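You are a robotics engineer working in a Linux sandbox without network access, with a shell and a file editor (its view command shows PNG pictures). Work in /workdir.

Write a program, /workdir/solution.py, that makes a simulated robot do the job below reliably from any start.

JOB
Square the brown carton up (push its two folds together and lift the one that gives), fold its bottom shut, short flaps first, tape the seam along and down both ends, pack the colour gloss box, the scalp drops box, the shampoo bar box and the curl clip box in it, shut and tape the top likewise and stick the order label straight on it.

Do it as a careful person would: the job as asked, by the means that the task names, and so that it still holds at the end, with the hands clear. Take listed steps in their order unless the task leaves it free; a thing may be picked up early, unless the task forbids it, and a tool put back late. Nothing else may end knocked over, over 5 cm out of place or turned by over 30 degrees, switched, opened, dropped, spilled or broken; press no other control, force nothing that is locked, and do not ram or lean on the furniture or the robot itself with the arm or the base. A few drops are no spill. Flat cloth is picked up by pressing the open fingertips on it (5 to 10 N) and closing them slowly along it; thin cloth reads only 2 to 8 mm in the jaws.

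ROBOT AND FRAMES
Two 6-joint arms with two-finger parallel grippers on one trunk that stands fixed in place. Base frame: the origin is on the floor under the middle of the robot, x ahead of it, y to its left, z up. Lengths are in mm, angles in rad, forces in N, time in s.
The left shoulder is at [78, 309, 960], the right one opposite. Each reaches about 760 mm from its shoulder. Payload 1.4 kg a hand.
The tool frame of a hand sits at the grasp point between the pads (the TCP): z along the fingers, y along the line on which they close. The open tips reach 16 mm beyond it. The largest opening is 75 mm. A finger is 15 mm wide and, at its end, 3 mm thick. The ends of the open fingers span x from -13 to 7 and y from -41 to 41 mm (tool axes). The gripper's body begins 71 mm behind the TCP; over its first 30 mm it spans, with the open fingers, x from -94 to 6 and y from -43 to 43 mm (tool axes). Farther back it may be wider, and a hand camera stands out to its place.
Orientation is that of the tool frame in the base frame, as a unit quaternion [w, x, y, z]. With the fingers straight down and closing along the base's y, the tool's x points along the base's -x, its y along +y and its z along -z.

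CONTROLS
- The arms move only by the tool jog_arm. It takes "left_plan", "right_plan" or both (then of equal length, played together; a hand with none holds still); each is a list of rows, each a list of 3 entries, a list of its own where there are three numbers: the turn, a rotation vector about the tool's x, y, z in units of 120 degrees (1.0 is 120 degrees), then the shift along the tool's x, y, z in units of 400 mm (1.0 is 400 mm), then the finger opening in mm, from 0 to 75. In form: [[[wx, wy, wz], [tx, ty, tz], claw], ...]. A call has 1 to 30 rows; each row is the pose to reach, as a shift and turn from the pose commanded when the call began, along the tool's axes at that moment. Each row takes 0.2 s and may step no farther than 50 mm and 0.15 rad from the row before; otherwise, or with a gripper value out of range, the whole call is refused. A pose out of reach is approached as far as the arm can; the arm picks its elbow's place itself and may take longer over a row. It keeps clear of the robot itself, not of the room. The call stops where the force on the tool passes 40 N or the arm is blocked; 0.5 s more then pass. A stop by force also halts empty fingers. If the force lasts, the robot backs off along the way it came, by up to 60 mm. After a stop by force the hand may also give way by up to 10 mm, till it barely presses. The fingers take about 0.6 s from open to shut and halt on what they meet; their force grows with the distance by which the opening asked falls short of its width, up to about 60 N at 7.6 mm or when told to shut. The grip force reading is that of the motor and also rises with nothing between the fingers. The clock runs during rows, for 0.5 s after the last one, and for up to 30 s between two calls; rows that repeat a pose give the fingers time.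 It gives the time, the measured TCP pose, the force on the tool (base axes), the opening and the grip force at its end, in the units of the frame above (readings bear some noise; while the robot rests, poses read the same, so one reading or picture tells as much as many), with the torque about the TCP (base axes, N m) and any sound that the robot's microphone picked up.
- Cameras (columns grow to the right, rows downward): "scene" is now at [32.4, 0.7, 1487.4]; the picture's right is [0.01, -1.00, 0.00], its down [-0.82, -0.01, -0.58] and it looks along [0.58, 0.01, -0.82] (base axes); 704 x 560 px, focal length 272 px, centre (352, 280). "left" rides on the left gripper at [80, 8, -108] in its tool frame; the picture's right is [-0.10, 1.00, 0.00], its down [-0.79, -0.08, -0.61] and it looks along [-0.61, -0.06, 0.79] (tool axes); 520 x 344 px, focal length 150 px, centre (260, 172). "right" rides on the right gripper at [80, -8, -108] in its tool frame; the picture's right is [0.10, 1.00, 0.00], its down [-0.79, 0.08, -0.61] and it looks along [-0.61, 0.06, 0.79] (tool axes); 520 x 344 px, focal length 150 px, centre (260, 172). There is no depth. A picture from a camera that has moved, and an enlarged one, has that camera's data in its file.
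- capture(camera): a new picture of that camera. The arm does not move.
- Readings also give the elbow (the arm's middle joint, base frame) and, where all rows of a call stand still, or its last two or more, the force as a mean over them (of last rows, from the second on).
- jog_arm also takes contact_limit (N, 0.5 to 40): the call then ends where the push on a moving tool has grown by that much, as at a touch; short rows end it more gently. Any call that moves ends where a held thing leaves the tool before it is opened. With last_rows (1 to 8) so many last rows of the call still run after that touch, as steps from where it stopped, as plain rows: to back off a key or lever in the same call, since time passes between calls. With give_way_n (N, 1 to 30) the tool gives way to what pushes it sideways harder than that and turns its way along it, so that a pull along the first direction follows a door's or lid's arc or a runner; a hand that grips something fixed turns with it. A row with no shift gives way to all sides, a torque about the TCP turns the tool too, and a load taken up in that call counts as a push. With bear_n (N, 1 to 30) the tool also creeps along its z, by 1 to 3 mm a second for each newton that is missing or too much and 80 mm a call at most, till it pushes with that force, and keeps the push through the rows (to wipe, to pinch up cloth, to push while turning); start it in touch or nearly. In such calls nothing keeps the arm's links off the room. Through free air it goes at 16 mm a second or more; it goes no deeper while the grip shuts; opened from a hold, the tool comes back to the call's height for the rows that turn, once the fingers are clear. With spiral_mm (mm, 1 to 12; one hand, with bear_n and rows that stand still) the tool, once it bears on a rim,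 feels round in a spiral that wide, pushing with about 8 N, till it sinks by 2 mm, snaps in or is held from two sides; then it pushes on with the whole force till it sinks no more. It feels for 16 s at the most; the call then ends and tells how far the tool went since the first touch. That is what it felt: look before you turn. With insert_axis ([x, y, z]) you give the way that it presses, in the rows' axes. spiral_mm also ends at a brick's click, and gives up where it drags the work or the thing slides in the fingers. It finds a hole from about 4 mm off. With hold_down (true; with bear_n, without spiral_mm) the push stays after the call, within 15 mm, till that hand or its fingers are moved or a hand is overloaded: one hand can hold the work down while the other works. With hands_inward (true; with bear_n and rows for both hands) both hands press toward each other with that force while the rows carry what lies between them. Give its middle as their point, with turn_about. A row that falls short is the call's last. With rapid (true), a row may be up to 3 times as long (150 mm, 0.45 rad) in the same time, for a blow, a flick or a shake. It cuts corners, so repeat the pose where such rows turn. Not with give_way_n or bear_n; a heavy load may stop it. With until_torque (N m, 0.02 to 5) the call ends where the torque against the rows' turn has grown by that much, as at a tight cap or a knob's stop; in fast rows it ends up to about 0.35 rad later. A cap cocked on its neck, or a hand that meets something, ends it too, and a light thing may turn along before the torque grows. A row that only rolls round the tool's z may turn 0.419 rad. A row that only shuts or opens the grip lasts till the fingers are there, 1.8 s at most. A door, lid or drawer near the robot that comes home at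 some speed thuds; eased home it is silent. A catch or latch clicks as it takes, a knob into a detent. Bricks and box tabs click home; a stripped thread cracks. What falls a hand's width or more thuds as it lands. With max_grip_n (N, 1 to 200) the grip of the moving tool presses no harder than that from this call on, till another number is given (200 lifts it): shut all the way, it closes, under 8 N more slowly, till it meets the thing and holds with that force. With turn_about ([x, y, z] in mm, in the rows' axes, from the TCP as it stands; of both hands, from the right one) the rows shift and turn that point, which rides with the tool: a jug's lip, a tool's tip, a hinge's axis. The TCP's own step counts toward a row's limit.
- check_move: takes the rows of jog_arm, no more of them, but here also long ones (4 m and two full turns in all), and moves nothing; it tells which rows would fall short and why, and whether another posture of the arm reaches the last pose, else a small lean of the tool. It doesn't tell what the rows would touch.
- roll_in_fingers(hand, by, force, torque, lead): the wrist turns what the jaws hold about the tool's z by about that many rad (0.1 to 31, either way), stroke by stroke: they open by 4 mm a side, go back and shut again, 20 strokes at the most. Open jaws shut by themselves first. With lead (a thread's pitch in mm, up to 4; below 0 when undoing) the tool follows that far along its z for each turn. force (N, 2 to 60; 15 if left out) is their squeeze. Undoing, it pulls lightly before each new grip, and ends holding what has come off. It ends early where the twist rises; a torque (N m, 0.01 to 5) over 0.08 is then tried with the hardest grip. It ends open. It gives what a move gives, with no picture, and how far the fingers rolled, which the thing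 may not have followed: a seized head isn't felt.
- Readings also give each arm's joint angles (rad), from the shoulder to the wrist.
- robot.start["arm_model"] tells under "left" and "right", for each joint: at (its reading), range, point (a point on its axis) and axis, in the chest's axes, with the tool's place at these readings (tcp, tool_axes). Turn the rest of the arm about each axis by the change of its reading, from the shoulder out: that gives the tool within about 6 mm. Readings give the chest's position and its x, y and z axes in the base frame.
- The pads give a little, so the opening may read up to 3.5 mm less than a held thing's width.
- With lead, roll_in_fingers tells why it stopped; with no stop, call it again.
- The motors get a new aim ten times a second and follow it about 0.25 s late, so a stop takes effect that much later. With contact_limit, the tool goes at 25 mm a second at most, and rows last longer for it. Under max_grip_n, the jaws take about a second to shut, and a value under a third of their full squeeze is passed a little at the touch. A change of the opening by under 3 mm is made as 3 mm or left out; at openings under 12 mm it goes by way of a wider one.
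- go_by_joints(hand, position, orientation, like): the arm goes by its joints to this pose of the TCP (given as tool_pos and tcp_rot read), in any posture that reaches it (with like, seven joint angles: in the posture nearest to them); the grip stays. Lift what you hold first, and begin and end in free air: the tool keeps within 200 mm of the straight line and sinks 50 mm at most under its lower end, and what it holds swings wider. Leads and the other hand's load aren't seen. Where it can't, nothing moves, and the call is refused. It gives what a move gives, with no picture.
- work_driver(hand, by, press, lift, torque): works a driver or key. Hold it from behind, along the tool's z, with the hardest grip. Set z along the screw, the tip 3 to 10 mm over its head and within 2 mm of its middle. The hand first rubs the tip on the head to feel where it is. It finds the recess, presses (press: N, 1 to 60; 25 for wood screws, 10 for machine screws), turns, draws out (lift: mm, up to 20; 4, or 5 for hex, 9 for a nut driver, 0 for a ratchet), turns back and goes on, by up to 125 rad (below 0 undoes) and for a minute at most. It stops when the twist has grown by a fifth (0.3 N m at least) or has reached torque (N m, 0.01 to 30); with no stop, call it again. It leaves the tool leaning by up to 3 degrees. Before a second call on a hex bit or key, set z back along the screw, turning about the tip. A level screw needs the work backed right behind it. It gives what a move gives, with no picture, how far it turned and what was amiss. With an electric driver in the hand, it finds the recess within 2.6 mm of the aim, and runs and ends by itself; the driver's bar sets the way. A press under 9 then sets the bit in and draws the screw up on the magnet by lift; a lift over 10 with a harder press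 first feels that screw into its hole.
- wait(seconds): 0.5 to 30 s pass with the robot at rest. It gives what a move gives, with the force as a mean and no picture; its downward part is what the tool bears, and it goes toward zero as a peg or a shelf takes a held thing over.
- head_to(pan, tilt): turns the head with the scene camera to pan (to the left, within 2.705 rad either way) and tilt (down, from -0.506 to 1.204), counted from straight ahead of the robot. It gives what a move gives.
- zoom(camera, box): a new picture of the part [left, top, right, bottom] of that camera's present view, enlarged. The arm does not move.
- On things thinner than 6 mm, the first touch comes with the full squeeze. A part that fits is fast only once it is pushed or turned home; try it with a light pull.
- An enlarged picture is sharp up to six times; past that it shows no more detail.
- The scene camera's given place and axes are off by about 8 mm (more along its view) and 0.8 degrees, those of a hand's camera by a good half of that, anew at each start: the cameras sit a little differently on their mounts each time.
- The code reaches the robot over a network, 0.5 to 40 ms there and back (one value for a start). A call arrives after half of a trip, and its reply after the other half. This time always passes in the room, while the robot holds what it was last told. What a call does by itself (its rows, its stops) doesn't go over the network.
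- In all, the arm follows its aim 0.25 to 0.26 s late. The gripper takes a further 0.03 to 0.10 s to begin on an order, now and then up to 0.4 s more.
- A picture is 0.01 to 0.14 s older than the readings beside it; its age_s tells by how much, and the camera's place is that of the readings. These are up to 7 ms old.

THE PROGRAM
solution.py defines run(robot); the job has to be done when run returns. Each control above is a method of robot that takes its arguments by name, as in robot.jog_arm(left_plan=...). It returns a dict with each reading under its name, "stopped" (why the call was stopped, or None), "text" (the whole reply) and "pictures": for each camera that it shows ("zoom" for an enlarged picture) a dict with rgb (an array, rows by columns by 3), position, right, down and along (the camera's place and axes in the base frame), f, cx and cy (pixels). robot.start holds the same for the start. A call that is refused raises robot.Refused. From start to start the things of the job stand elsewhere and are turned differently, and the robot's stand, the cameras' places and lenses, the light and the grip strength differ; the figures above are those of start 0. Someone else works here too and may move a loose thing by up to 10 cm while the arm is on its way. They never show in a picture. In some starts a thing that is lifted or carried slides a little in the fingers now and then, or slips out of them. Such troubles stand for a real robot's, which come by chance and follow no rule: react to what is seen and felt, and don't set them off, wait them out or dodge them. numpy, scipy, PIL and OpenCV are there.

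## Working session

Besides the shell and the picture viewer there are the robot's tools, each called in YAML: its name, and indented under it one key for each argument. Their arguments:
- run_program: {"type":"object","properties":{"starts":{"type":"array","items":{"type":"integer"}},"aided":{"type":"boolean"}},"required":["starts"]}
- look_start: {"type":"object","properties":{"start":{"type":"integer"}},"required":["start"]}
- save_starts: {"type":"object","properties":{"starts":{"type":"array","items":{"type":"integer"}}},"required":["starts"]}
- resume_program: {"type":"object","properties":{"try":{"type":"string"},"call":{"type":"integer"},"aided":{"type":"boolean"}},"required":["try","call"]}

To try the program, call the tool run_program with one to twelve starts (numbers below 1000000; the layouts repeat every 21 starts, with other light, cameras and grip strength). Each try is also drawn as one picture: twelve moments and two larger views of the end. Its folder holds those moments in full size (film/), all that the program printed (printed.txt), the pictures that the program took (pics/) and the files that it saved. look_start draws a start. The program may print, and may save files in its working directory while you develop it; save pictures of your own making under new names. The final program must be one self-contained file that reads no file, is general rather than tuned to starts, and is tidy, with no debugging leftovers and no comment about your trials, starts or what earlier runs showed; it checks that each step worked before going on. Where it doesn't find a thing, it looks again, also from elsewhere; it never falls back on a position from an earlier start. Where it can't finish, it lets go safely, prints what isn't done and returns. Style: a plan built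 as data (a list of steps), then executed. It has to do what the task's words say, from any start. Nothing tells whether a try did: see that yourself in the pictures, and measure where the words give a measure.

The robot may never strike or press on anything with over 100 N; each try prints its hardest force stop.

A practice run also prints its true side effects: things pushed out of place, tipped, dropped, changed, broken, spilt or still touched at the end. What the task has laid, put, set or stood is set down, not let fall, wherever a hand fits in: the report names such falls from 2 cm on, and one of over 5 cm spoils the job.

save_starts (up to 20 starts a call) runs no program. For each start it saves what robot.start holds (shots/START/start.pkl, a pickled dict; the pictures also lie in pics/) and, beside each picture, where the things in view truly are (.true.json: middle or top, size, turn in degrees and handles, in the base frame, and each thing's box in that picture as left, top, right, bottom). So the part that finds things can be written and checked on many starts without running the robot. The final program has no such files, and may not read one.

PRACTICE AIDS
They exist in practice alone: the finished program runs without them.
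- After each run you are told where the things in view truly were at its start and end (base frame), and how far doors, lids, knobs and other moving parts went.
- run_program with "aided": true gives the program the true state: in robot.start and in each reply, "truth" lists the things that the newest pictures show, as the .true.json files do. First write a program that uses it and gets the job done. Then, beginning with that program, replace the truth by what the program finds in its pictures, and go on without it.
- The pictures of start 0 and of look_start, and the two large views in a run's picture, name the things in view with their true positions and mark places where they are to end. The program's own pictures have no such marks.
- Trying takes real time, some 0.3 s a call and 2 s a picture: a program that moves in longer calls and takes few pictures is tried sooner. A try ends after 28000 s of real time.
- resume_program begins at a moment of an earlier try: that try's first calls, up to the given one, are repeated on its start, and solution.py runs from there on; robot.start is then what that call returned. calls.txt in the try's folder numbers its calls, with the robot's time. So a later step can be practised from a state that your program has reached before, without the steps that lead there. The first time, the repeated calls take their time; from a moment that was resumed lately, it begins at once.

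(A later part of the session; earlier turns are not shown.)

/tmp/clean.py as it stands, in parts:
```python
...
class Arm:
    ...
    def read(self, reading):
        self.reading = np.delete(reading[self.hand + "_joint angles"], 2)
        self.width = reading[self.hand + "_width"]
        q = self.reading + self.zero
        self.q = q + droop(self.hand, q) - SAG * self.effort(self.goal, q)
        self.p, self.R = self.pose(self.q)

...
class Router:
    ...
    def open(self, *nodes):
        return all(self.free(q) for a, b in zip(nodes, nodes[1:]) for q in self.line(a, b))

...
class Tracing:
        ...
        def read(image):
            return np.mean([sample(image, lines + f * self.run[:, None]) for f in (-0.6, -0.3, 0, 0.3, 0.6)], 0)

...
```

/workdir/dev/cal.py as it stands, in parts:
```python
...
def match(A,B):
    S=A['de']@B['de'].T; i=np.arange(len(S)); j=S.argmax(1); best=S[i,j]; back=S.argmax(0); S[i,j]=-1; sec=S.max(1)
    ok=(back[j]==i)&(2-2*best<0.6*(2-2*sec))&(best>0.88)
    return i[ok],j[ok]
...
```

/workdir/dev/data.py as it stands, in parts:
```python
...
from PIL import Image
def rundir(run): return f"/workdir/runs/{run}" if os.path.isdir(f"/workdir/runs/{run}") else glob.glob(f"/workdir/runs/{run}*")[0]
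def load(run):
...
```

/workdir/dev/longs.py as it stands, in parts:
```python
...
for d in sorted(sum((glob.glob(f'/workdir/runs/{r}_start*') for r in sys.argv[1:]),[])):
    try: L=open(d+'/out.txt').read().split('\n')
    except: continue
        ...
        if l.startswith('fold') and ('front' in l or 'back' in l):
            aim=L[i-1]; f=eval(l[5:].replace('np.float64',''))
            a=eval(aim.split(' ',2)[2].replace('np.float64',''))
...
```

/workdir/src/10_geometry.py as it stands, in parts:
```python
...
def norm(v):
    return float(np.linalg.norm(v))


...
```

```bash
cd /workdir; cat > dev/tr.py <<'E'
import sys,re,glob
import numpy as np
# tr.py RUN fromstep tostep : condensed fold traces
run,a,b=sys.argv[1:4]
for d in sorted(glob.glob(f'/workdir/runs/{run}*')):
    L=open(d+'/out.txt').read().replace('np.float64','').split('\n'); on=False; rows=[]; print('--',d.split('/')[-1])
    def flush():
        if rows:
            best={}
            for k,f,lag,la,le,ra,re_ in rows: best[k]=(f,lag,la,le,ra,re_)
            print('     L',' '.join(f"{v[2]}:{np.linalg.norm(v[3]):.0f}" for v in best.values())); print('     R',' '.join(f"{v[4]}:{np.linalg.norm(v[5]):.0f}" for v in best.values()), 'fmax',max(r[1] for r in rows))
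            rows.clear()
    for l in L:
        if l.startswith(f'== {a} done'): on=True
        if l.startswith(f'== {b} done'): flush(); on=False
        if not on: continue
        m=re.match(r'\s*trace (\d+) f=(\S+) lag=(\S+) l a=(\S+) e=\[(.*?)\] r a=(\S+) e=\[(.*?)\]',l)
        if m: rows.append((int(m[1]),float(m[2]),float(m[3]),m[4],np.array(m[5].split(),float),m[6],np.array(m[7].split(),float))); continue
        if l.startswith('fold') or 'MISHAP' in l: flush(); print('  ',l[:110]); 
        elif rows and 'seen #' in l: flush(); print('    ',re.sub(r'\s+',' ',re.sub(r's=\[.*?\] ','',l))[:150])
E
python3 dev/tr.py 100 curl tshort
```

```text
-- 100_start57
   fold {'left': (('right', 1), 0.0), 'right': (('left', 1), 0.0)}
     L 9:4 18:8 27:8 36:8 45:8 54:13 63:17 72:18 81:16 90:7 99:2 108:6 117:4 126:2 135:2 144:10 148:6 148:5
     R 9:3 18:4 27:2 36:2 45:1 54:4 63:8 72:12 81:13 90:13 99:10 102:10 102:9 102:9 102:9 102:9 102:9 102:9 fmax 1.4
      seen #941 [ 415.6 -146.3 789.8] psi=-74.0 ang=87.3 fb=90 rb=90 rt=89 bb=90 lb=90 lt=61 moved=[0.9 0.7] -0.5
-- 100_start58
-- 100_start59
   fold {'left': (('right', 1), 0.0), 'right': (('left', 1), 0.0)}
     L 9:3 18:8 27:16 36:20 45:20 54:23 63:27 72:28 81:29 90:15 99:7 108:4 117:1 126:2 135:2 144:4 148:1 148:1
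     R 9:2 18:2 27:2 36:4 45:5 54:5 63:6 72:7 81:9 90:7 99:2 104:3 104:3 104:4 104:5 104:3 104:4 104:4 fmax 1.5
      seen #950 [ 414.7 -147.8 789.8] psi=-75.3 ang=87.2 fb=90 ft=-2 rb=90 rt=89 bb=90 lb=90 lt=62 moved=[-0.4 0.6] -0.1
-- 100_start60
   fold {'left': (('right', 1), 0.0), 'right': (('left', 1), 0.0)}
     L 9:0 18:1 27:5 36:5 45:5 54:8 63:12 72:12 81:14 90:11 99:4 108:5 117:2 126:3 135:3 144:4 148:7 148:7
     R 9:3 18:2 27:1 36:4 45:2 54:3 63:4 72:9 81:9 90:8 99:7 106:8 106:7 106:7 106:7 106:7 106:7 106:7 fmax 1.5
      seen #887 [ 437.3 -134.8 789.8] psi=-74.4 ang=87.8 fb=90 rb=90 rt=89 bb=90 lb=90 lt=64 moved=[1.1 0.7] -0.6
-- 100_start61
   fold {'left': (('right', 1), 0.0), 'right': (('left', 1), 0.0)}
     L 9:1 18:3 27:8 36:5 45:6 54:10 63:15 72:15 81:15 90:11 99:5 108:5 117:3 126:2 135:4 144:4 148:5 148:6
     R 9:4 18:1 27:3 36:2 45:2 54:6 63:9 72:11 81:9 90:9 99:7 104:6 104:5 104:5 104:5 104:6 104:6 104:5 fmax 1.5
      seen #911 [ 417.5 -144. 789.8] psi=-74.3 ang=88.0 fb=90 rb=90 rt=89 bb=90 lb=90 lt=62 moved=[0.2 1.7] -0.4
-- 100_start62
   fold {'left': (('right', 1), 0.0), 'right': (('left', 1), 0.0)}
     L 9:5 18:3 27:2 36:2 45:2 54:6 63:10 72:13 81:12 90:12 99:7 108:3 117:3 126:2 135:2 144:7 148:4 148:4
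     R 9:1 18:3 27:2 36:2 45:2 54:1 63:4 72:7 81:9 90:8 99:5 102:5 102:5 102:5 102:6 102:6 102:6 102:5 fmax 1.4
      seen #895 [ 436.2 -132.7 789.8] psi=-68.8 ang=87.1 fb=90 rb=90 rt=89 bb=90 bt=-4 lb=90 lt=61 moved=[-3.5 2.3] 0.4
-- 100_start63
   fold {'left': (('right', 1), 0.0), 'right': (('left', 1), 0.0)}
     L 9:1 18:4 27:4 36:3 45:6 54:11 63:15 72:13 81:14 90:4 99:1 108:1 117:1 126:2 135:3 144:2 148:2 148:3
     R 9:3 18:2 27:2 36:6 45:3 54:2 63:4 72:8 81:11 90:10 99:10 100:9 100:10 100:9 100:10 100:10 100:10 100:9 fmax 1.7
      seen #963 [494.3 -86.3 789.8] psi=-74.2 ang=87.2 fb=90 rb=90 rt=89 bb=90 lb=90 lt=60 moved=[-0.1 0.3] -0.1
-- 100_start64
   fold {'left': (('right', 1), 0.0), 'right': (('left', 1), 0.0)}
     L 9:2 18:8 27:14 36:20 45:30 54:30 63:31 72:24 81:21 90:14 99:14 108:29 117:33 126:19 135:15 144:18 148:20 148:17
     R 9:3 18:3 27:0 36:2 45:4 54:5 63:6 72:4 81:4 90:3 99:3 102:21 102:23 102:23 102:22 102:22 102:22 102:22 fmax 1.9
      seen #882 [ 447.9 -231.1 789.8] psi=-78.9 ang=87.9 fb=90 rb=90 rt=89 bb=90 lb=90 lt=61 moved=[ 30.6 -84.3] -5.0
-- 100_start65
   fold {'left': (('right', 1), 0.0), 'right': (('left', 1), 0.0)}
     L 9:5 18:8 27:8 36:8 45:7 54:11 63:16 72:17 81:17 90:17 99:2 108:2 117:2 126:2 135:2 144:6 148:4 148:4
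     R 9:1 18:1 27:4 36:2 45:3 54:2 63:5 72:9 81:10 90:9 99:8 104:8 104:7 104:7 104:7 104:7 104:7 104:7 fmax 1.5
      seen #880 [ 415.6 -143.8 789.8] psi=-74.0 ang=88.2 fb=90 rb=90 rt=89 bb=90 lb=90 lt=62 moved=[-1.6 2. ] -0.7
-- 100_start66
   fold {'left': (('right', 1), 0.0), 'right': (('left', 1), 0.0)}
     L 9:3 18:6 27:7 36:6 45:7 54:11 63:17 72:18 81:18 90:6 99:4 108:2 117:3 126:3 135:4 144:7 148:2 148:2
     R 9:2 18:4 27:2 36:2 45:3 54:3 63:7 72:8 81:7 90:8 99:7 102:7 102:7 102:7 102:7 102:7 102:7 102:7 fmax 1.6
      seen #1010 [ 431.7 -133.1 789.8] psi=-71.7 ang=87.4 fb=90 rb=90 rt=89 bb=90 bt=-3 lb=90 lt=61 moved=[-3. 1.3] 0.0
-- 100_start67
   fold {'left': (('right', 1), 0.0), 'right': (('left', 1), 0.0)}
     L 9:4 18:5 27:5 36:5 45:4 54:9 63:13 72:16 81:16 90:14 99:11 108:4 117:1 126:1 135:1 144:9 148:5 148:5
     R 9:1 18:1 27:2 36:1 45:0 54:4 63:9 72:10 81:11 90:9 99:8 102:5 102:6 102:6 102:6 102:6 102:6 102:6 fmax 1.6
      seen #1013 [ 418. -150.1 789.8] psi=-73.7 ang=88.9 fb=90 rb=90 rt=89 bb=90 lb=90 lt=61 moved=[-0.1 0.5] 0.0
-- 100_start68
   fold {'left': (('right', 1), 0.0), 'right': (('left', 1), 0.0)}
     L 9:2 18:6 27:6 36:7 45:6 54:12 63:16 72:16 81:15 90:9 99:4 108:4 117:1 126:1 135:2 144:8 148:5 148:3
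     R 9:5 18:4 27:4 36:4 45:6 54:7 63:10 72:11 81:13 90:12 99:10 102:10 102:9 102:9 102:9 102:9 102:9 102:9 fmax 1.6
      seen #1043 [ 433.9 -134.8 789.8] psi=-71.7 ang=88.0 fb=90 rb=90 rt=89 bb=90 lb=90 lt=61 moved=[-0.6 2. ] -0.1
```

```bash
cd /workdir; python3 dev/tr.py 100_start66 tshort tlong;  python3 dev/tr.py 100_start68 tshort tlong; awk '/== tshort done/{p=1} /== tlong done/{p=0} p' runs/100_start66/out.txt | grep 'TRUE' | sed 's/  */ /g' | cut -c1-130
```

```text
-- 100_start66
   fold {'left': (('front', 1), (50.0)), 'right': (('left', 1), (30.0))}
     L 1:5 1:4 1:3 1:2 1:2 1:2 10:6 19:9 28:12 37:12 46:10 55:12 64:17
     R 66:1 76:7 87:9 97:7 108:7 108:8 108:8 108:7 108:8 108:8 108:8 108:8 108:8 fmax 3.5
      seen #1074 [ 435.8 -137.7 789.8] psi=-84.5 ang=87.1 fb=90 ft=27 rb=90 rt=89 bb=90 bt=-3 lb=90 lt=86 moved=[ 3.1 -1.1] 0.9
   fold {'left': (('front', 1), (50.0)), 'right': (('left', 1), (30.0))}
     L 27:2 27:2 27:3 27:2 27:3 27:2 36:6 45:4 54:5 63:6 72:14
     R 66:2 76:7 87:5 97:6 108:5 108:5 108:4 108:4 108:7 108:5 108:5 fmax 3.5
      seen #1116 [ 436.4 -138.1 789.8] psi=-84.2 ang=87.2 fb=90 ft=35 rb=90 rt=89 bb=90 bt=-3 lb=90 lt=86 moved=[ 0.8 -0.5] 0.7
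   MISHAP tlong no way to fold the flaps # 1117
   fold {'left': (('front', 1), (50.0)), 'right': (('left', 1), (30.0))}
     L 35:3 35:2 35:3 35:3 35:2 35:2 44:3 53:7 62:6 71:14
     R 66:4 76:8 87:6 97:6 108:7 108:7 108:7 108:7 108:7 108:6 fmax 3.5
      seen #1172 [ 436.6 -138.1 789.8] psi=-84.3 ang=87.1 fb=90 ft=35 rb=90 rt=89 bb=90 bt=-3 lb=90 lt=86 moved=[0.2 0. ] 0.1
   fold {'left': (('front', 1), (50.0)), 'right': (('left', 1), (30.0))}
     L 35:0 35:0 35:1 35:1 35:10 35:4 44:4 53:3 62:3 71:11 80:19
     R 66:2 76:6 87:5 97:5 108:4 108:3 108:3 108:3 108:3 108:4 108:3 fmax 3.5
      seen #1224 [ 437.7 -139.3 789.8] psi=-84.0 ang=87.0 fb=90 ft=38 rb=90 rt=89 bb=90 bt=-3 lb=90 lt=86 moved=[ 1.4 -1.5] 0.5
   MISHAP tlong no way to fold the flaps # 1225
   fold {'left': (('front', 1), (50.0)), 'right': (('left', 1), (30.0))}
     L 38:5 38:4 38:5 38:4 38:4 38:4 47:3 56:4 65:6 74:8 83:10 87:9 87:9
     R 66:2 76:6 87:4 97:6 108:5 108:5 108:4 108:5 108:4 108:3 108:3 108:4 108:3 fmax 1.3
      seen #1275 [ 438.6 -139.2 789.8] psi=-83.9 ang=87.2 fb=90 ft=54 rb=90 rt=89 bb=90 lb=90 lt=86 moved=[1.1 0.2] 0.1
   fold {'left': (('front', 1), 0.0), 'right': (('back', 1), 0.0)}
     L 0:1 0:2 0:2 0:2 0:1 0:1 0:1 0:1 0:1 0:1 0:1
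     R 7:5 16:1 25:6 34:4 43:19 52:14 61:7 70:6 79:6 87:5 87:5 fmax 2.3
      seen #1311 [ 438.4 -139.3 789.8] psi=-83.7 ang=87.4 fb=90 ft=54 rb=90 rt=89 bb=90 bt=51 lb=90 lt=86 moved=[-0.4 0. ] 0.3
-- 100_start68
   fold {'left': (('front', 1), (50.0)), 'right': (('left', 1), (30.0))}
     L -1:2 -1:2 -1:2 -1:8 -1:3 -1:1 8:8 17:12 26:14 35:14 44:14 53:13 62:10 71:13 80:20
     R 66:2 76:4 87:4 97:7 108:6 108:6 108:5 108:5 108:5 108:5 108:4 108:4 108:4 108:5 108:4 fmax 3.5
      seen #1110 [ 436.8 -140.7 789.8] psi=-82.5 ang=87.3 fb=90 ft=37 rb=90 rt=89 bb=90 lb=90 lt=86 moved=[ 3.4 -2. ] 1.0
   fold {'left': (('front', 1), (50.0)), 'right': (('left', 1), (30.0))}
     L 37:4 37:3 37:2 37:5 37:1 37:5 46:2 55:2 64:2 73:5 82:7 87:5 87:5
     R 66:5 76:9 87:5 97:8 108:1 108:0 108:4 108:1 108:3 108:4 108:1 108:4 108:1 fmax 1.5
      seen #1146 [ 437.3 -139.9 789.8] psi=-82.0 ang=87.3 fb=90 ft=51 rb=90 rt=89 bb=90 bt=-2 lb=90 lt=86 moved=[0.3 0.7] 0.7
   fold {'left': (('front', 1), 0.0), 'right': (('back', 1), 0.0)}
     L 0:1 0:3 0:1 0:1 0:2 0:1 0:5 0:1 0:1 0:1 0:1
     R 7:4 16:4 25:2 34:2 43:15 52:13 61:3 70:4 79:2 87:4 87:4 fmax 1.8
      seen #1183 [ 434.3 -140.4 789.8] psi=-80.9 ang=87.5 fb=90 ft=54 rb=90 rt=89 bb=90 bt=53 lb=90 lt=86 moved=[-3.1 -0.4] 1.3
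 TRUE #1014 [ 438.1 -134. 789.9] psi=-70.3 ang=87.4 up=[0.1 0. ] n=2
 TRUE #1025 [ 440. -138.5 790. ] psi=-84.5 ang=87.4 lt=63 rt=91 lb=90 fb=90 bb=90 up=[-0. 0.] n=11
 TRUE #1036 [ 440.1 -138.6 790. ] psi=-84.5 ang=87.4 lt=63 lb=90 rt=91 fb=90 bb=90 up=[-0. 0.] n=11
 TRUE #1074 [ 442.7 -139.3 789.9] psi=-83.3 ang=87.1 up=[0.1 0. ] n=2
 TRUE #1083 [ 442.9 -140.3 790. ] psi=-83.8 ang=87.4 ft=26 lt=88 lb=90 rt=91 bb=90 fb=90 up=[-0. 0.] n=11
 TRUE #1116 [ 442.7 -139.4 789.9] psi=-83.2 ang=87.2 up=[0.1 0. ] n=2
 TRUE #1117 [ 442.7 -139.4 789.9] psi=-83.2 ang=87.2 up=[0.1 0. ] n=2
 TRUE #1130 [ 442.7 -139.4 789.9] psi=-83.2 ang=87.2 up=[0.1 0. ] n=2
 TRUE #1140 [ 443. -140.6 790. ] psi=-83.9 ang=87.5 lt=88 ft=34 lb=90 rt=91 bb=90 fb=90 up=[0. 0.] n=11
 TRUE #1172 [ 442.7 -139.3 789.9] psi=-83.3 ang=87.1 up=[0.1 0. ] n=2
 TRUE #1182 [ 443. -140.6 790. ] psi=-83.9 ang=87.5 lt=88 ft=34 lb=90 rt=91 bb=90 fb=90 up=[0. 0.] n=11
 TRUE #1224 [ 443.6 -140.7 789.9] psi=-82.9 ang=87.0 up=[0.1 0. ] n=2
 TRUE #1225 [ 443.6 -140.7 789.9] psi=-82.9 ang=87.0 up=[0.1 0. ] n=2
 TRUE #1238 [ 443.6 -140.7 789.9] psi=-82.8 ang=87.2 up=[0.1 0. ] n=2
 TRUE #1248 [ 444. -142. 790.] psi=-83.4 ang=87.5 lt=88 ft=36 lb=90 rt=91 bb=90 fb=90 up=[-0. -0.] n=11
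 TRUE #1275 [ 444.6 -140.8 789.9] psi=-82.8 ang=87.2 up=[0.1 0. ] n=2
 TRUE #1285 [ 444.4 -142. 790. ] psi=-83.5 ang=87.5 ft=52 fb=90 rt=91 lt=89 lb=90 up=[-0.1 -0. ] n=11
 TRUE #1311 [ 444.6 -140.8 789.9] psi=-82.6 ang=87.4 up=[0.1 0. ] n=2
```

```bash
cd /workdir; python3 dev/tr.py 100 short long | grep -v 'seen #' | sed "s/'//g" | cut -c1-150; python3 dev/tr.py 100 tshort tlong | awk '/^-- /{s=($2!~/6[468]/)} s' | grep -v 'seen #' | sed "s/'//g" | cut -c1-150
```

```text
-- 100_start57
   fold {left: ((front, -1), 0.0), right: ((back, -1), 0.0)}
     L 0:4 0:6 0:4 0:4 0:4 0:2 0:2 0:3 0:1 0:1 0:1
     R 10:2 19:7 28:5 37:7 46:7 55:7 64:3 73:2 82:4 87:2 87:3 fmax 1.9
   fold {left: ((back, -1), 0.0), right: ((front, -1), 0.0)}
     L 0:2 0:2 0:2 0:3 0:2 0:1 0:2 0:1 0:2 0:2 0:1
     R 8:5 17:3 26:4 35:3 44:1 53:2 62:3 71:2 80:1 87:4 87:3 fmax 1.8
-- 100_start58
-- 100_start59
   fold {left: ((front, -1), 0.0), right: ((back, -1), 0.0)}
     L 0:5 0:5 0:5 0:5 0:5 0:5 0:5 0:3 0:2 0:2 0:2
     R 9:6 18:5 27:5 36:7 45:20 54:15 63:10 72:6 81:6 87:4 87:3 fmax 2.2
   fold {left: ((back, -1), 0.0), right: ((front, -1), 0.0)}
     L 0:1 0:0 0:0 0:1 0:0 0:2 0:3 0:0 0:2 0:2 0:2
     R 8:1 17:2 26:5 35:3 44:3 53:3 62:1 71:1 80:3 87:2 87:2 fmax 1.8
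-- 100_start60
   fold {left: ((front, -1), 0.0), right: ((back, -1), 0.0)}
     L 0:5 0:1 0:1 0:0 0:1 0:1 0:1 0:1 0:2 0:3 0:3
     R 8:3 17:9 26:5 35:3 44:3 53:3 62:3 71:2 80:9 87:2 87:3 fmax 1.8
   fold {left: ((back, -1), 0.0), right: ((front, -1), 0.0)}
     L 0:2 0:1 0:3 0:2 0:1 0:1 0:1 0:1 0:3 0:1 0:1
     R 10:2 19:3 28:5 37:1 46:2 55:2 64:1 73:2 82:5 87:5 87:4 fmax 1.9
-- 100_start61
   fold {left: ((front, -1), 0.0), right: ((back, -1), 0.0)}
     L 0:3 0:2 0:1 0:0 0:0 0:1 0:2 0:0 0:0 0:0 0:1
     R 11:2 20:7 29:2 38:5 47:10 56:9 65:5 74:2 83:1 87:1 87:2 fmax 1.8
   fold {left: ((back, -1), 0.0), right: ((front, -1), 0.0)}
     L 0:1 0:1 0:1 0:1 0:1 0:1 0:0 0:1 0:1 0:0 0:0
     R 10:5 19:5 28:5 37:5 46:4 55:2 64:2 73:1 82:3 87:2 87:2 fmax 1.8
-- 100_start62
   fold {left: ((front, -1), 0.0), right: ((back, -1), 0.0)}
     L 0:4 0:3 0:2 0:2 0:2 0:3 0:3 0:3 0:2 0:2 0:4 0:2
     R 5:2 14:6 23:8 32:3 41:5 50:3 59:2 68:2 77:2 86:2 87:1 87:4 fmax 1.8
   fold {left: ((back, -1), 0.0), right: ((front, -1), 0.0)}
     L 0:4 0:3 0:2 0:1 0:2 0:1 0:2 0:1 0:1 0:3 0:3
     R 9:1 18:2 27:2 36:3 45:2 54:2 63:4 72:4 81:6 87:5 87:5 fmax 2.0
-- 100_start63
   fold {left: ((back, -1), 0.0), right: ((front, -1), 0.0)}
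   MISHAP long the carton has moved # 368
   fold {left: ((front, -1), 0.0), right: ((back, -1), 0.0)}
     L 0:4 0:6 0:6 0:2 0:1 0:2 0:4 0:2 0:2 0:1 0:2
     R 10:4 19:15 28:6 37:3 46:6 55:6 64:5 73:5 82:2 87:1 87:2 fmax 1.8
   fold {left: ((back, -1), 0.0), right: ((front, -1), 0.0)}
     L 0:4 0:3 0:6 0:7 0:6 0:6 0:3 0:5 0:3 0:1 0:3
     R 10:2 19:4 28:6 37:6 46:2 55:0 64:2 73:4 82:5 87:5 87:7 fmax 1.6
-- 100_start64
   fold {left: ((front, -1), 0.0), right: ((back, -1), 0.0)}
     L 0:5 0:4 0:3 0:3 0:3 0:1 0:1 0:1 0:1 0:1 0:1
     R 6:3 15:4 24:3 33:3 42:8 51:17 60:11 69:9 78:7 87:6 87:6 fmax 2.3
   fold {left: ((back, -1), 0.0), right: ((front, -1), 0.0)}
     L 0:2 0:2 0:2 0:2 0:1 0:1 0:1 0:1 0:3 0:4 0:3
     R 9:2 18:3 27:4 36:2 45:1 54:1 63:4 72:4 81:4 87:3 87:5 fmax 1.8
-- 100_start65
   fold {left: ((front, -1), 0.0), right: ((back, -1), 0.0)}
     L 0:6 0:3 0:2 0:2 0:2 0:2 0:3 0:3 0:3 0:2 0:4
     R 12:2 21:8 30:4 39:4 48:8 57:2 66:2 75:2 84:1 87:4 87:2 fmax 2.0
   fold {left: ((back, -1), 0.0), right: ((front, -1), 0.0)}
     L 0:5 0:7 0:5 0:5 0:5 0:5 0:5 0:5 0:4 0:2 0:2
     R 10:3 19:4 28:4 37:2 46:1 55:1 64:1 73:2 82:3 87:3 87:4 fmax 1.9
-- 100_start66
   fold {left: ((front, -1), 0.0), right: ((back, -1), 0.0)}
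     L 0:4 0:5 0:2 0:3 0:3 0:5 0:2 0:3 0:4 0:8 0:2 0:4
     R 6:1 15:9 24:4 33:3 42:6 51:9 60:8 69:3 78:2 87:2 87:2 87:2 fmax 2.1
   fold {left: ((back, -1), 0.0), right: ((front, -1), 0.0)}
     L 0:1 0:3 0:5 0:3 0:2 0:2 0:1 0:4 0:5 0:5 0:5
     R 9:3 18:6 27:5 36:2 45:1 54:4 63:4 72:5 81:7 87:6 87:6 fmax 2.0
-- 100_start67
   fold {left: ((front, -1), 0.0), right: ((back, -1), 0.0)}
     L 0:5 0:1 0:1 0:1 0:0 0:1 0:1 0:1 0:1 0:2 0:5
     R 7:1 16:10 25:4 34:3 43:7 52:8 61:14 70:12 79:7 87:6 87:4 fmax 2.2
   fold {left: ((back, -1), 0.0), right: ((front, -1), 0.0)}
     L 0:3 0:3 0:1 0:1 0:1 0:2 0:1 0:0 0:1 0:3 0:2
     R 10:2 19:4 28:5 37:2 46:2 55:1 64:2 73:4 82:5 87:5 87:5 fmax 1.8
-- 100_start68
   fold {left: ((front, -1), 0.0), right: ((back, -1), 0.0)}
     L 0:6 0:2 0:5 0:1 0:2 0:2 0:1 0:0 0:1 0:1 0:1
     R 7:1 16:8 25:5 34:2 43:6 52:6 61:3 70:2 79:1 87:4 87:2 fmax 1.9
   fold {left: ((back, -1), 0.0), right: ((front, -1), 0.0)}
     L 0:3 0:1 0:1 0:1 0:2 0:1 0:1 0:0 0:1 0:1 0:2
     R 8:2 17:3 26:6 35:6 44:3 53:2 62:2 71:4 80:8 87:7 87:6 fmax 1.9
-- 100_start57
   fold {left: ((front, 1), (50.0)), right: ((left, 1), (30.0))}
     L -1:2 -1:3 -1:2 -1:1 -1:6 -1:2 8:3 17:8 26:8 35:4 44:5 53:3 62:10 71:7 80:10 87:9 87:8
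     R 66:2 76:4 87:5 97:6 108:6 108:6 108:5 108:4 108:4 108:7 108:4 108:5 108:6 108:5 108:6 108:5 108:5 fmax 2.0
   MISHAP tlong the carton is not as it should be # 1010
   MISHAP tlong the carton is not as it should be # 1036
   MISHAP tlong no way to turn the carton # 1062
   MISHAP tlong no way to turn the carton # 1083
-- 100_start58
-- 100_start59
   fold {left: ((front, 1), (50.0)), right: ((left, 1), (30.0))}
     L -2:4 -2:5 -2:4 -2:4 -2:2 -2:3 7:5 16:9 25:13 34:10 43:9 52:9 61:10 70:14 79:16 87:13 87:13
     R 67:1 78:1 89:1 99:7 110:4 110:5 110:3 110:3 110:2 110:3 110:4 110:3 110:2 110:4 110:4 110:4 110:4 fmax 1.8
   fold {left: ((front, 1), 0.0), right: ((back, 1), 0.0)}
     L 0:1 0:1 0:1 0:0 0:1 0:1 0:1 0:1 0:2 0:0 0:1
     R 8:8 17:1 26:0 35:7 44:16 53:11 62:10 71:10 80:11 87:8 87:7 fmax 1.9
-- 100_start60
   fold {left: ((front, 1), (50.0)), right: ((left, 1), (30.0))}
     L -1:1 -1:2 -1:4 -1:3 -1:2 -1:1 8:3 17:9 26:11 35:10 44:8 53:6 62:9 71:11 80:15 87:12 87:12
     R 68:2 79:4 90:4 101:3 112:6 112:7 112:5 112:5 112:5 112:5 112:5 112:5 112:6 112:6 112:6 112:6 112:6 fmax 2.4
   fold {left: ((front, 1), 0.0), right: ((back, 1), 0.0)}
     L 0:1 0:2 0:2 0:2 0:0 0:0 0:2 0:4 0:2 0:3 0:3
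     R 8:5 17:2 26:5 35:5 44:23 53:15 62:8 71:6 80:7 87:7 87:8 fmax 2.0
-- 100_start61
   fold {left: ((front, 1), (50.0)), right: ((left, 1), (30.0))}
     L -1:1 -1:6 -1:6 -1:6 -1:5 -1:7 8:10 17:14 26:18 35:16 44:27 53:38
     R 67:2 78:4 89:7 99:9 110:3 110:4 110:4 110:4 110:1 110:3 110:4 110:3 fmax 3.4
   fold {left: ((front, 1), 0.0), right: ((back, 1), 0.0)}
     L 0:2 0:2 0:2 0:2 0:2 0:2 0:3 0:3 0:2 0:2 0:2
     R 10:3 19:1 28:3 37:4 46:5 55:3 64:3 73:2 82:5 87:5 87:4 fmax 1.9
-- 100_start62
   fold {left: ((front, 1), (50.0)), right: ((left, 1), (30.0))}
     L 1:3 1:3 1:2 1:1 1:1 1:3 10:8 19:12 28:13 37:10 46:10 55:13 64:13 73:10 82:12 87:12 87:13
     R 66:2 76:4 87:4 97:6 108:3 108:4 108:2 108:2 108:2 108:2 108:2 108:2 108:2 108:4 108:3 108:3 108:2 fmax 2.2
   fold {left: ((front, 1), 0.0), right: ((back, 1), 0.0)}
     L 0:2 0:2 0:3 0:1 0:1 0:2 0:1 0:2 0:2 0:2 0:1 0:2
     R 5:4 14:2 23:4 32:3 41:11 50:21 59:15 68:2 77:4 86:5 87:5 87:4 fmax 2.1
-- 100_start63
   fold {left: ((front, 1), (50.0)), right: ((left, 1), (30.0))}
     L -1:3 -1:2 -1:2 -1:2 -1:2 -1:2 8:3 17:6 26:8 35:5 44:4 53:7 62:4 71:5 80:9 87:9 87:9
     R 64:3 75:6 85:6 96:9 106:4 106:3 106:2 106:4 106:2 106:2 106:2 106:3 106:3 106:2 106:2 106:3 106:2 fmax 2.1
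   fold {left: ((front, 1), 0.0), right: ((back, 1), 0.0)}
     L 0:1 0:1 0:1 0:1 0:1 0:1 0:2 0:2 0:2 0:2 0:2
     R 8:5 17:6 26:6 35:2 44:1 53:5 62:1 71:5 80:8 87:5 87:5 fmax 1.5
-- 100_start65
   fold {left: ((front, 1), (50.0)), right: ((left, 1), (30.0))}
     L -1:4 -1:2 -1:1 -1:1 -1:1 -1:2 8:4 17:8 26:10 35:7 44:10 53:7 62:11 71:7 80:8 87:10 87:8
     R 67:4 78:2 89:2 99:8 110:6 110:6 110:5 110:4 110:4 110:4 110:4 110:4 110:4 110:5 110:4 110:6 110:4 fmax 2.1
   fold {left: ((front, 1), 0.0), right: ((back, 1), 0.0)}
     L 0:4 0:3 0:4 0:4 0:3 0:3 0:3 0:4 0:4 0:3 0:4
     R 9:3 18:1 27:1 36:7 45:7 54:5 63:5 72:4 81:6 87:4 87:4 fmax 1.9
-- 100_start67
   fold {left: ((front, 1), (50.0)), right: ((left, 1), (30.0))}
     L 0:1 0:2 0:3 0:1 0:1 0:2 9:1 18:6 27:8 36:4 45:5 54:4 63:4 72:5 81:8 87:7 87:6
     R 66:2 76:4 87:10 97:7 108:3 108:3 108:3 108:2 108:2 108:2 108:2 108:2 108:3 108:3 108:3 108:3 108:3 fmax 1.8
   fold {left: ((front, 1), 0.0), right: ((back, 1), 0.0)}
     L 0:3 0:4 0:4 0:4 0:4 0:4 0:4 0:3 0:3 0:3 0:3
     R 9:1 18:5 27:2 36:8 45:7 54:5 63:3 72:7 81:2 87:5 87:2 fmax 1.9
```

```bash
cd /workdir; for k in 66 68 61; do echo "== $k"; awk '/== tshort done/{p=1} /== tlong done/{p=0} p' runs/100_start$k/out.txt | sed 's/np.float64//g; s/  */ /g' | awk '/^fold/{n++; print prev} {prev=$0} n==1 && /trace|near|\?\?/' | awk '/trace/{k=$2; if(k!=lk && last!="")print last; lk=k; last=$0; next} {print} END{print last}' | cut -c1-200; done
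```

```text
== 66
aim 0.45 [('l', 0.9, [0.27, -0.49, -0.83], [-0.07, 0.85, -0.52]), ('r', (0.45), [0.06, 0.86, -0.5], [-0.47, -0.42, -0.78])]
 near #1038 t=1889.9 l tip=[ 377.6 -189.5 898.4] e=[0.7 0.5 0.9] re=[-0.1 0. 0.1] w=48.6
 near #1038 t=1889.9 r tip=[ 468.4 -210.7 870.6] e=[ 0.2 -0.3 0.4] re=[-0. 0.1 -0.1] w=0.0
 trace 1 f=1.0 lag=0 l a=1 e=[-1. -5. 1.] r a=66 e=[-1. -1. 0.]
 trace 2 f=1.0 lag=0 l a=1 e=[ 1. -2. 3.] r a=76 e=[-5. 3. -4.]
 trace 3 f=1.0 lag=0 l a=1 e=[-0. -3. -1.] r a=87 e=[-6. 2. -6.]
 trace 4 f=1.0 lag=0 l a=1 e=[ 2. -0. 0.] r a=97 e=[-6. -1. -4.]
 trace 5 f=1.0 lag=0 l a=1 e=[-1. -1. -1.] r a=108 e=[-5. 2. 5.]
 trace 6 f=1.0 lag=0 l a=1 e=[-1. 1. -1.] r a=108 e=[-5. 3. 6.]
 trace 7 f=1.0 lag=1 l a=10 e=[-4. 3. -3.] r a=108 e=[-4. 3. 6.]
 trace 8 f=1.1 lag=5 l a=19 e=[-8. 4. -3.] r a=108 e=[-5. 3. 4.]
 trace 9 f=1.9 lag=3 l a=28 e=[-9. 3. -8.] r a=108 e=[-6. 3. 4.]
 trace 10 f=2.3 lag=5 l a=37 e=[-11. 3. -5.] r a=108 e=[-6. 3. 4.]
 trace 11 f=2.5 lag=-0 l a=46 e=[-7. 2. -7.] r a=108 e=[-6. 3. 4.]
 trace 12 f=2.8 lag=6 l a=55 e=[-12. 1. -1.] r a=108 e=[-6. 3. 4.]
aim 0.43 [('l', 0.67, [0.27, -0.49, -0.83], [-0.08, 0.85, -0.52]), ('r', (0.43), [0.06, 0.86, -0.5], [-0.47, -0.42, -0.78])]
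aim 0.42 [('l', 0.62, [0.27, -0.48, -0.83], [-0.09, 0.85, -0.52]), ('r', (0.42), [0.06, 0.86, -0.5], [-0.47, -0.42, -0.78])]
aim 0.42 [('l', 0.6, [0.27, -0.48, -0.83], [-0.08, 0.85, -0.52]), ('r', (0.42), [0.06, 0.86, -0.5], [-0.47, -0.42, -0.78])]
aim 0.42 [('l', 1.0, [0.56, -0.39, -0.73], [-0.09, 0.85, -0.52]), ('r', (0.42), [-0.06, 0.58, -0.81], [0.02, 0.81, 0.58])]
aim 0.99 [('l', 1.0, [0.72, -0.49, -0.5], [-0.13, 0.61, -0.78]), ('r', 1.0, [0.2, 0.35, -0.91], [-0.46, -0.79, -0.41])]
 trace 13 f=3.5 lag=13 l a=64 e=[-16. -0. 6.] r a=108 e=[-6. 3. 4.]
== 68
aim 0.45 [('l', 0.52, [0.28, -0.48, -0.83], [-0.1, 0.85, -0.52]), ('r', (0.45), [0.06, 0.86, -0.5], [-0.47, -0.42, -0.78])]
 ?? #1063 l e=[-1.8 2.1 -3.8] p=[ 366.9 -181.8 908.6] q=[1.04, 0.87, 0.95, 0.74, 1.57, -0.35] dq=[-0. 0.1 -0.7 -0. 0. 0. ] cmd=[ 0.2 -1.9 0.3 1.7 1.1 0.8] apart=56 trunk=85
 near #1072 t=2007.9 l tip=[ 377.6 -193.4 899.6] e=[ 0.5 -1. 2.7] re=[-0.4 -0.1 0.2] w=48.8
 near #1072 t=2007.9 r tip=[ 471.9 -211.1 871.4] e=[-0.1 0.7 1.2] re=[ 0.2 0.4 -0.3] w=0.0
 trace 1 f=1.0 lag=0 l a=-1 e=[-1. -2. -0.] r a=66 e=[-0. -2. -1.]
 trace 2 f=1.0 lag=0 l a=-1 e=[-1. 1. 1.] r a=76 e=[-1. -2. -3.]
 trace 3 f=1.0 lag=0 l a=-1 e=[-1. 0. -2.] r a=87 e=[-1. -3. -2.]
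 trace 4 f=1.0 lag=0 l a=-1 e=[ 3. -3. 7.] r a=97 e=[-2. -5. -5.]
 trace 5 f=1.0 lag=0 l a=-1 e=[ 1. -2. 2.] r a=108 e=[-2. -4. 4.]
 trace 6 f=1.0 lag=0 l a=-1 e=[-1. 1. -0.] r a=108 e=[-1. -3. 5.]
 trace 7 f=1.0 lag=-0 l a=8 e=[-4. 5. -5.] r a=108 e=[-2. -2. 4.]
 trace 8 f=1.0 lag=3 l a=17 e=[-8. 7. -5.] r a=108 e=[-2. -2. 4.]
 trace 9 f=2.0 lag=6 l a=26 e=[-11. 7. -5.] r a=108 e=[-2. -2. 4.]
 trace 10 f=2.3 lag=5 l a=35 e=[-11. 7. -4.] r a=108 e=[-2. -2. 4.]
 trace 11 f=2.5 lag=-8 l a=44 e=[ -2. 7. -12.] r a=108 e=[-2. -2. 3.]
 trace 12 f=2.2 lag=-7 l a=53 e=[ -4. 6. -11.] r a=108 e=[-2. -2. 3.]
 trace 13 f=1.9 lag=-0 l a=62 e=[-7. 6. -4.] r a=108 e=[-2. -2. 3.]
 trace 14 f=2.1 lag=6 l a=71 e=[-12. 4. 2.] r a=108 e=[-1. -3. 4.]
aim 0.38 [('l', 0.54, [0.36, -0.46, -0.81], [-0.11, 0.85, -0.52]), ('r', (0.38), [0.13, 0.73, -0.67], [-0.99, 0.06, -0.13])]
aim 0.91 [('l', 1.0, [0.72, -0.49, -0.5], [-0.13, 0.61, -0.78]), ('r', 1.0, [0.35, 0.2, -0.91], [-0.79, -0.46, -0.41])]
 trace 15 f=3.5 lag=13 l a=80 e=[-17. 2. 10.] r a=108 e=[-2. -2. 3.]
== 61
aim 0.33 [('l', 0.36, [0.38, -0.44, -0.81], [-0.14, 0.84, -0.52]), ('r', (0.33), [0.13, 0.73, -0.67], [-0.99, 0.06, -0.13])]
 near #939 t=1789.8 l tip=[ 372. -203.2 902. ] e=[ 0.4 -1.3 3.7] re=[-0.6 -0.1 0.2] w=49.8
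 near #939 t=1789.8 r tip=[ 472.5 -217.3 869.7] e=[0.8 0.4 1.1] re=[-0.1 -0. -0.2] w=0.0
 trace 1 f=1.0 lag=0 l a=-1 e=[ 0. -1. 0.] r a=67 e=[-2. -1. -1.]
 trace 2 f=1.0 lag=0 l a=-1 e=[-0. 3. -5.] r a=78 e=[-2. 0. -4.]
 trace 3 f=1.0 lag=0 l a=-1 e=[-3. 2. -5.] r a=89 e=[-1. -1. -7.]
 trace 4 f=1.0 lag=0 l a=-1 e=[-0. 3. -5.] r a=99 e=[-0. -3. -8.]
 trace 5 f=1.0 lag=0 l a=-1 e=[-3. 1. -4.] r a=110 e=[ 2. -0. 2.]
 trace 6 f=1.0 lag=0 l a=-1 e=[-2. 4. -6.] r a=110 e=[2. 0. 3.]
 trace 7 f=1.0 lag=-4 l a=8 e=[-2. 5. -9.] r a=110 e=[ 3. -0. 2.]
 trace 8 f=0.8 lag=1 l a=17 e=[ -9. 4. -10.] r a=110 e=[ 2. -0. 3.]
 trace 9 f=0.9 lag=5 l a=26 e=[-14. 4. -10.] r a=110 e=[ 1. -0. 0.]
 trace 10 f=3.2 lag=5 l a=35 e=[-13. 4. -8.] r a=110 e=[ 3. -0. 1.]
 trace 11 f=3.4 lag=-24 l a=44 e=[ 10. 11. -23.] r a=110 e=[ 2. -0. 3.]
aim 0.92 [('l', 1.0, [0.72, -0.49, -0.5], [-0.13, 0.61, -0.78]), ('r', 1.0, [0.21, -0.0, -0.98], [-0.49, 0.87, -0.1])]
 trace 12 f=2.4 lag=-32 l a=53 e=[ 22. 22. -21.] r a=110 e=[ 3. -0. 1.]
```

```bash
cd /workdir; awk '/== tshort done/{p=1} /== tlong done/{p=0} p' runs/100_start66/out.txt | sed 's/np.float64//g; s/  */ /g' | awk '/^fold/{print prev} {prev=$0} !/^aim|TRUE|seen/' | awk '/trace/{k=$2; if(k!=lk && last!="")print last; lk=k; last=$0; next} {if(last!="")print last; last=""; print}' | grep -v 'lag=0 l a=\(1\|27\|35\|38\) ' | cut -c1-200 | tail -75
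```

```text
== tshort done #1010 t=1793.6 cpu=16.6
 near #1019 t=1828.6 l tip=[389.1 -15.9 809.3] e=[0.8 0.6 0.4] re=[0.1 0.1 0.3] w=0.0
 near #1019 t=1828.6 r tip=[ 477.4 -248. 810.3] e=[0. 1.1 0.2] re=[ 0.2 -0. 0.1] w=0.0
aim 0.45 [('l', 0.9, [0.27, -0.49, -0.83], [-0.07, 0.85, -0.52]), ('r', (0.45), [0.06, 0.86, -0.5], [-0.47, -0.42, -0.78])]
fold {'left': (('front', 1), (50.0)), 'right': (('left', 1), (30.0))}
 near #1038 t=1889.9 l tip=[ 377.6 -189.5 898.4] e=[0.7 0.5 0.9] re=[-0.1 0. 0.1] w=48.6
 near #1038 t=1889.9 r tip=[ 468.4 -210.7 870.6] e=[ 0.2 -0.3 0.4] re=[-0. 0.1 -0.1] w=0.0
 trace 7 f=1.0 lag=1 l a=10 e=[-4. 3. -3.] r a=108 e=[-4. 3. 6.]
 trace 8 f=1.1 lag=5 l a=19 e=[-8. 4. -3.] r a=108 e=[-5. 3. 4.]
 trace 9 f=1.9 lag=3 l a=28 e=[-9. 3. -8.] r a=108 e=[-6. 3. 4.]
 trace 10 f=2.3 lag=5 l a=37 e=[-11. 3. -5.] r a=108 e=[-6. 3. 4.]
 trace 11 f=2.5 lag=-0 l a=46 e=[-7. 2. -7.] r a=108 e=[-6. 3. 4.]
 trace 12 f=2.8 lag=6 l a=55 e=[-12. 1. -1.] r a=108 e=[-6. 3. 4.]
 trace 13 f=3.5 lag=13 l a=64 e=[-16. -0. 6.] r a=108 e=[-6. 3. 4.]
aim 0.43 [('l', 0.67, [0.27, -0.49, -0.83], [-0.08, 0.85, -0.52]), ('r', (0.43), [0.06, 0.86, -0.5], [-0.47, -0.42, -0.78])]
fold {'left': (('front', 1), (50.0)), 'right': (('left', 1), (30.0))}
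 near #1086 t=1990.9 l tip=[ 408.6 -193.4 893.4] e=[ 3. 1.5 -4.8] re=[0.6 0.3 0.3] w=49.0
 near #1086 t=1990.9 r tip=[ 470.9 -209.6 870.9] e=[-0.7 1.2 0.7] re=[ 0.3 -0. 0.4] w=0.0
 ?? near #1086 l e=[ 3. 1.5 -4.8] p=[ 404.3 -185.8 906.8] q=[0.99, 1.01, 0.72, 0.84, 1.53, -0.41] dq=[ 0.3 -1.3 1.6 -1. -0. 0.1] cmd=[-0.2 1.3 -0.9 1.4 0.8 0.7] apart=40 trunk=100
 trace 7 f=1.0 lag=5 l a=36 e=[-5. 3. 2.] r a=108 e=[-3. 1. 3.]
 trace 8 f=1.2 lag=2 l a=45 e=[-3. 3. 0.] r a=108 e=[-1. 1. 4.]
 trace 9 f=1.3 lag=3 l a=54 e=[-3. 3. 2.] r a=108 e=[-2. 1. 7.]
 trace 10 f=1.4 lag=5 l a=63 e=[-3. 3. 4.] r a=108 e=[-4. 1. 3.]
 trace 11 f=3.5 lag=12 l a=72 e=[-8. 0. 11.] r a=108 e=[-4. 1. 2.]
MISHAP tlong no way to fold the flaps # 1117
aim 0.42 [('l', 0.62, [0.27, -0.48, -0.83], [-0.09, 0.85, -0.52]), ('r', (0.42), [0.06, 0.86, -0.5], [-0.47, -0.42, -0.78])]
fold {'left': (('front', 1), (50.0)), 'right': (('left', 1), (30.0))}
 near #1143 t=2108.9 l tip=[ 411.7 -194. 890.9] e=[-2. 0.9 -4.5] re=[ 0.5 0.2 -0.5] w=49.0
 near #1143 t=2108.9 r tip=[ 475.4 -213.6 874.3] e=[ 2.2 -2.3 4.2] re=[-0. -0.5 0.1] w=0.0
 ?? near #1143 l e=[-2. 0.9 -4.5] p=[ 407.4 -186.4 904.3] q=[0.98, 1.02, 0.71, 0.83, 1.53, -0.42] dq=[-0.1 0.1 -1. 0.3 0.1 0.4] cmd=[ 0.2 -1.7 -1.4 1.3 -0.9 -0.6] apart=40 trunk=101
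 ?? near #1143 r e=[ 2.2 -2.3 4.2] p=[ 474.3 -227.4 882.3] q=[-0.12, 0.73, 1.46, 1.01, 0.52, -1.21] dq=[ 0.3 0. 1. -1.1 -0. 0.7] cmd=[-0. -1.8 -0.3 0.3 1. -0. ] apart=40 trunk=143
 trace 7 f=1.0 lag=1 l a=44 e=[ 1. -2. 2.] r a=108 e=[-2. 2. 6.]
 trace 8 f=1.0 lag=6 l a=53 e=[-2. -3. 6.] r a=108 e=[-2. 2. 6.]
 trace 9 f=1.3 lag=5 l a=62 e=[-0. -4. 5.] r a=108 e=[-2. 2. 6.]
 trace 10 f=3.5 lag=13 l a=71 e=[-5. -6. 12.] r a=108 e=[-2. 1. 6.]
aim 0.42 [('l', 0.6, [0.27, -0.48, -0.83], [-0.08, 0.85, -0.52]), ('r', (0.42), [0.06, 0.86, -0.5], [-0.47, -0.42, -0.78])]
fold {'left': (('front', 1), (50.0)), 'right': (('left', 1), (30.0))}
 ?? #1177 l e=[ 3.5 -3.9 8.1] p=[ 413. -189.7 927.6] q=[0.98, 1.02, 0.62, 0.88, 1.53, -0.42] dq=[ 0.1 -0.1 1.5 0.1 0. -0. ] cmd=[-0.1 -2.3 0.1 -0.5 -1. -0.7] apart=247 trunk=101
 near #1185 t=2204.1 l tip=[ 414.7 -194.8 895.1] e=[ 0.4 0.3 -0.2] re=[ 0. -0.1 -0. ] w=49.0
 near #1185 t=2204.1 r tip=[ 476.6 -209.5 873.8] e=[3.8 1.3 3.7] re=[-0.1 -0.6 -0.1] w=0.0
 ?? near #1185 r e=[3.8 1.3 3.7] p=[ 475.5 -223.3 881.8] q=[-0.11, 0.72, 1.47, 0.99, 0.52, -1.18] dq=[-0.2 0.2 0.7 0.2 -0. -0.6] cmd=[ 0.2 1.6 -1.2 1.6 -1.1 -0.9] apart=38 trunk=143
 trace 7 f=1.0 lag=2 l a=44 e=[-4. 1. -1.] r a=108 e=[-2. -0. 2.]
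 trace 8 f=1.1 lag=1 l a=53 e=[-3. 1. -0.] r a=108 e=[-2. -0. 2.]
 trace 9 f=1.1 lag=2 l a=62 e=[-3. 0. 1.] r a=108 e=[-2. -0. 2.]
 trace 10 f=3.5 lag=8 l a=71 e=[-9. -3. 6.] r a=108 e=[-1. -0. 4.]
 trace 11 f=3.5 lag=16 l a=80 e=[-12. -4. 14.] r a=108 e=[-1. -0. 3.]
MISHAP tlong no way to fold the flaps # 1225
aim 0.42 [('l', 1.0, [0.56, -0.39, -0.73], [-0.09, 0.85, -0.52]), ('r', (0.42), [-0.06, 0.58, -0.81], [0.02, 0.81, 0.58])]
fold {'left': (('front', 1), (50.0)), 'right': (('left', 1), (30.0))}
 ?? #1243 l e=[ 1.6 -0.5 4.8] p=[ 406. -183.5 931.1] q=[1.07, 0.85, 1.0, 0.58, 1.88, -0.35] dq=[0.2 0.4 0.1 0.2 0.2 0.1] cmd=[-0.3 2.1 -1.7 1.6 -0.9 -0.6] apart=200 trunk=79
 near #1251 t=2332.5 l tip=[ 416.4 -195.7 900.2] e=[ 1.4 -2.9 0. ] re=[-0.5 -0.2 -0. ] w=49.0
 near #1251 t=2332.5 r tip=[ 472.9 -211.1 866.4] e=[-1.4 0.6 -2.1] re=[ 0.1 0.4 -0.2] w=0.0
 trace 7 f=1.0 lag=0 l a=47 e=[-2. 2. -1.] r a=108 e=[-0. 0. 4.]
 trace 8 f=1.0 lag=2 l a=56 e=[-4. 1. 0.] r a=108 e=[ 2. -1. 5.]
 trace 9 f=1.1 lag=3 l a=65 e=[-6. 1. 0.] r a=108 e=[ 0. -1. 4.]
 trace 10 f=1.2 lag=1 l a=74 e=[-8. -0. -1.] r a=108 e=[-0. -1. 3.]
 trace 11 f=1.2 lag=-2 l a=83 e=[-9. -1. -3.] r a=108 e=[-1. -1. 3.]
 trace 12 f=1.2 lag=3 l a=87 e=[-9. -1. 2.] r a=108 e=[-0. -1. 4.]
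 trace 13 f=1.3 lag=2 l a=87 e=[-9. -1. 2.] r a=108 e=[-1. -1. 3.]
aim 0.99 [('l', 1.0, [0.72, -0.49, -0.5], [-0.13, 0.61, -0.78]), ('r', 1.0, [0.2, 0.35, -0.91], [-0.46, -0.79, -0.41])]
fold {'left': (('front', 1), 0.0), 'right': (('back', 1), 0.0)}
 near #1288 t=2417.3 l tip=[ 350.3 -148.3 816.8] e=[-1.3 2.8 -4.1] re=[ 0.6 0.4 -0.1] w=0.0
 near #1288 t=2417.3 r tip=[ 529.9 -123.3 893.6] e=[0.2 1.3 2.5] re=[ 0.3 -0.3 -0.1] w=0.0
 ?? near #1288 l e=[-1.3 2.8 -4.1] p=[ 338.9 -140.5 824.9] q=[1.18, 0.69, 1.94, -0.45, 2.07, -0.13] dq=[ 0. -0.1 -0.4 -0.2 0.2 0. ] cmd=[-0.2 1.1 -1.2 1.4 -1. -0.8] apart=77 trunk=51
 trace 1 f=1.3 lag=5 l a=0 e=[-0. 1. 0.] r a=7 e=[4. 1. 3.]
 trace 2 f=1.5 lag=-1 l a=0 e=[-0. 2. -1.] r a=16 e=[-1. 0. 0.]
 trace 3 f=1.5 lag=6 l a=0 e=[-1. 2. -1.] r a=25 e=[5. 1. 3.]
 trace 4 f=2.1 lag=5 l a=0 e=[-1. 2. -1.] r a=34 e=[3. 0. 3.]
 trace 5 f=2.3 lag=-18 l a=0 e=[-1. 1. -0.] r a=43 e=[-14. -3. -12.]
 trace 6 f=1.6 lag=-13 l a=0 e=[-1. 1. -0.] r a=52 e=[-11. -3. -8.]
 trace 7 f=1.0 lag=-5 l a=0 e=[-0. 1. 1.] r a=61 e=[-6. -3. -2.]
 trace 8 f=0.9 lag=-0 l a=0 e=[-0. -0. 1.] r a=70 e=[-5. -3. 2.]
 trace 9 f=0.8 lag=1 l a=0 e=[-1. -0. 1.] r a=79 e=[-4. -4. 2.]
 trace 10 f=0.9 lag=2 l a=0 e=[-1. -0. 1.] r a=87 e=[-3. -4. 2.]
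```

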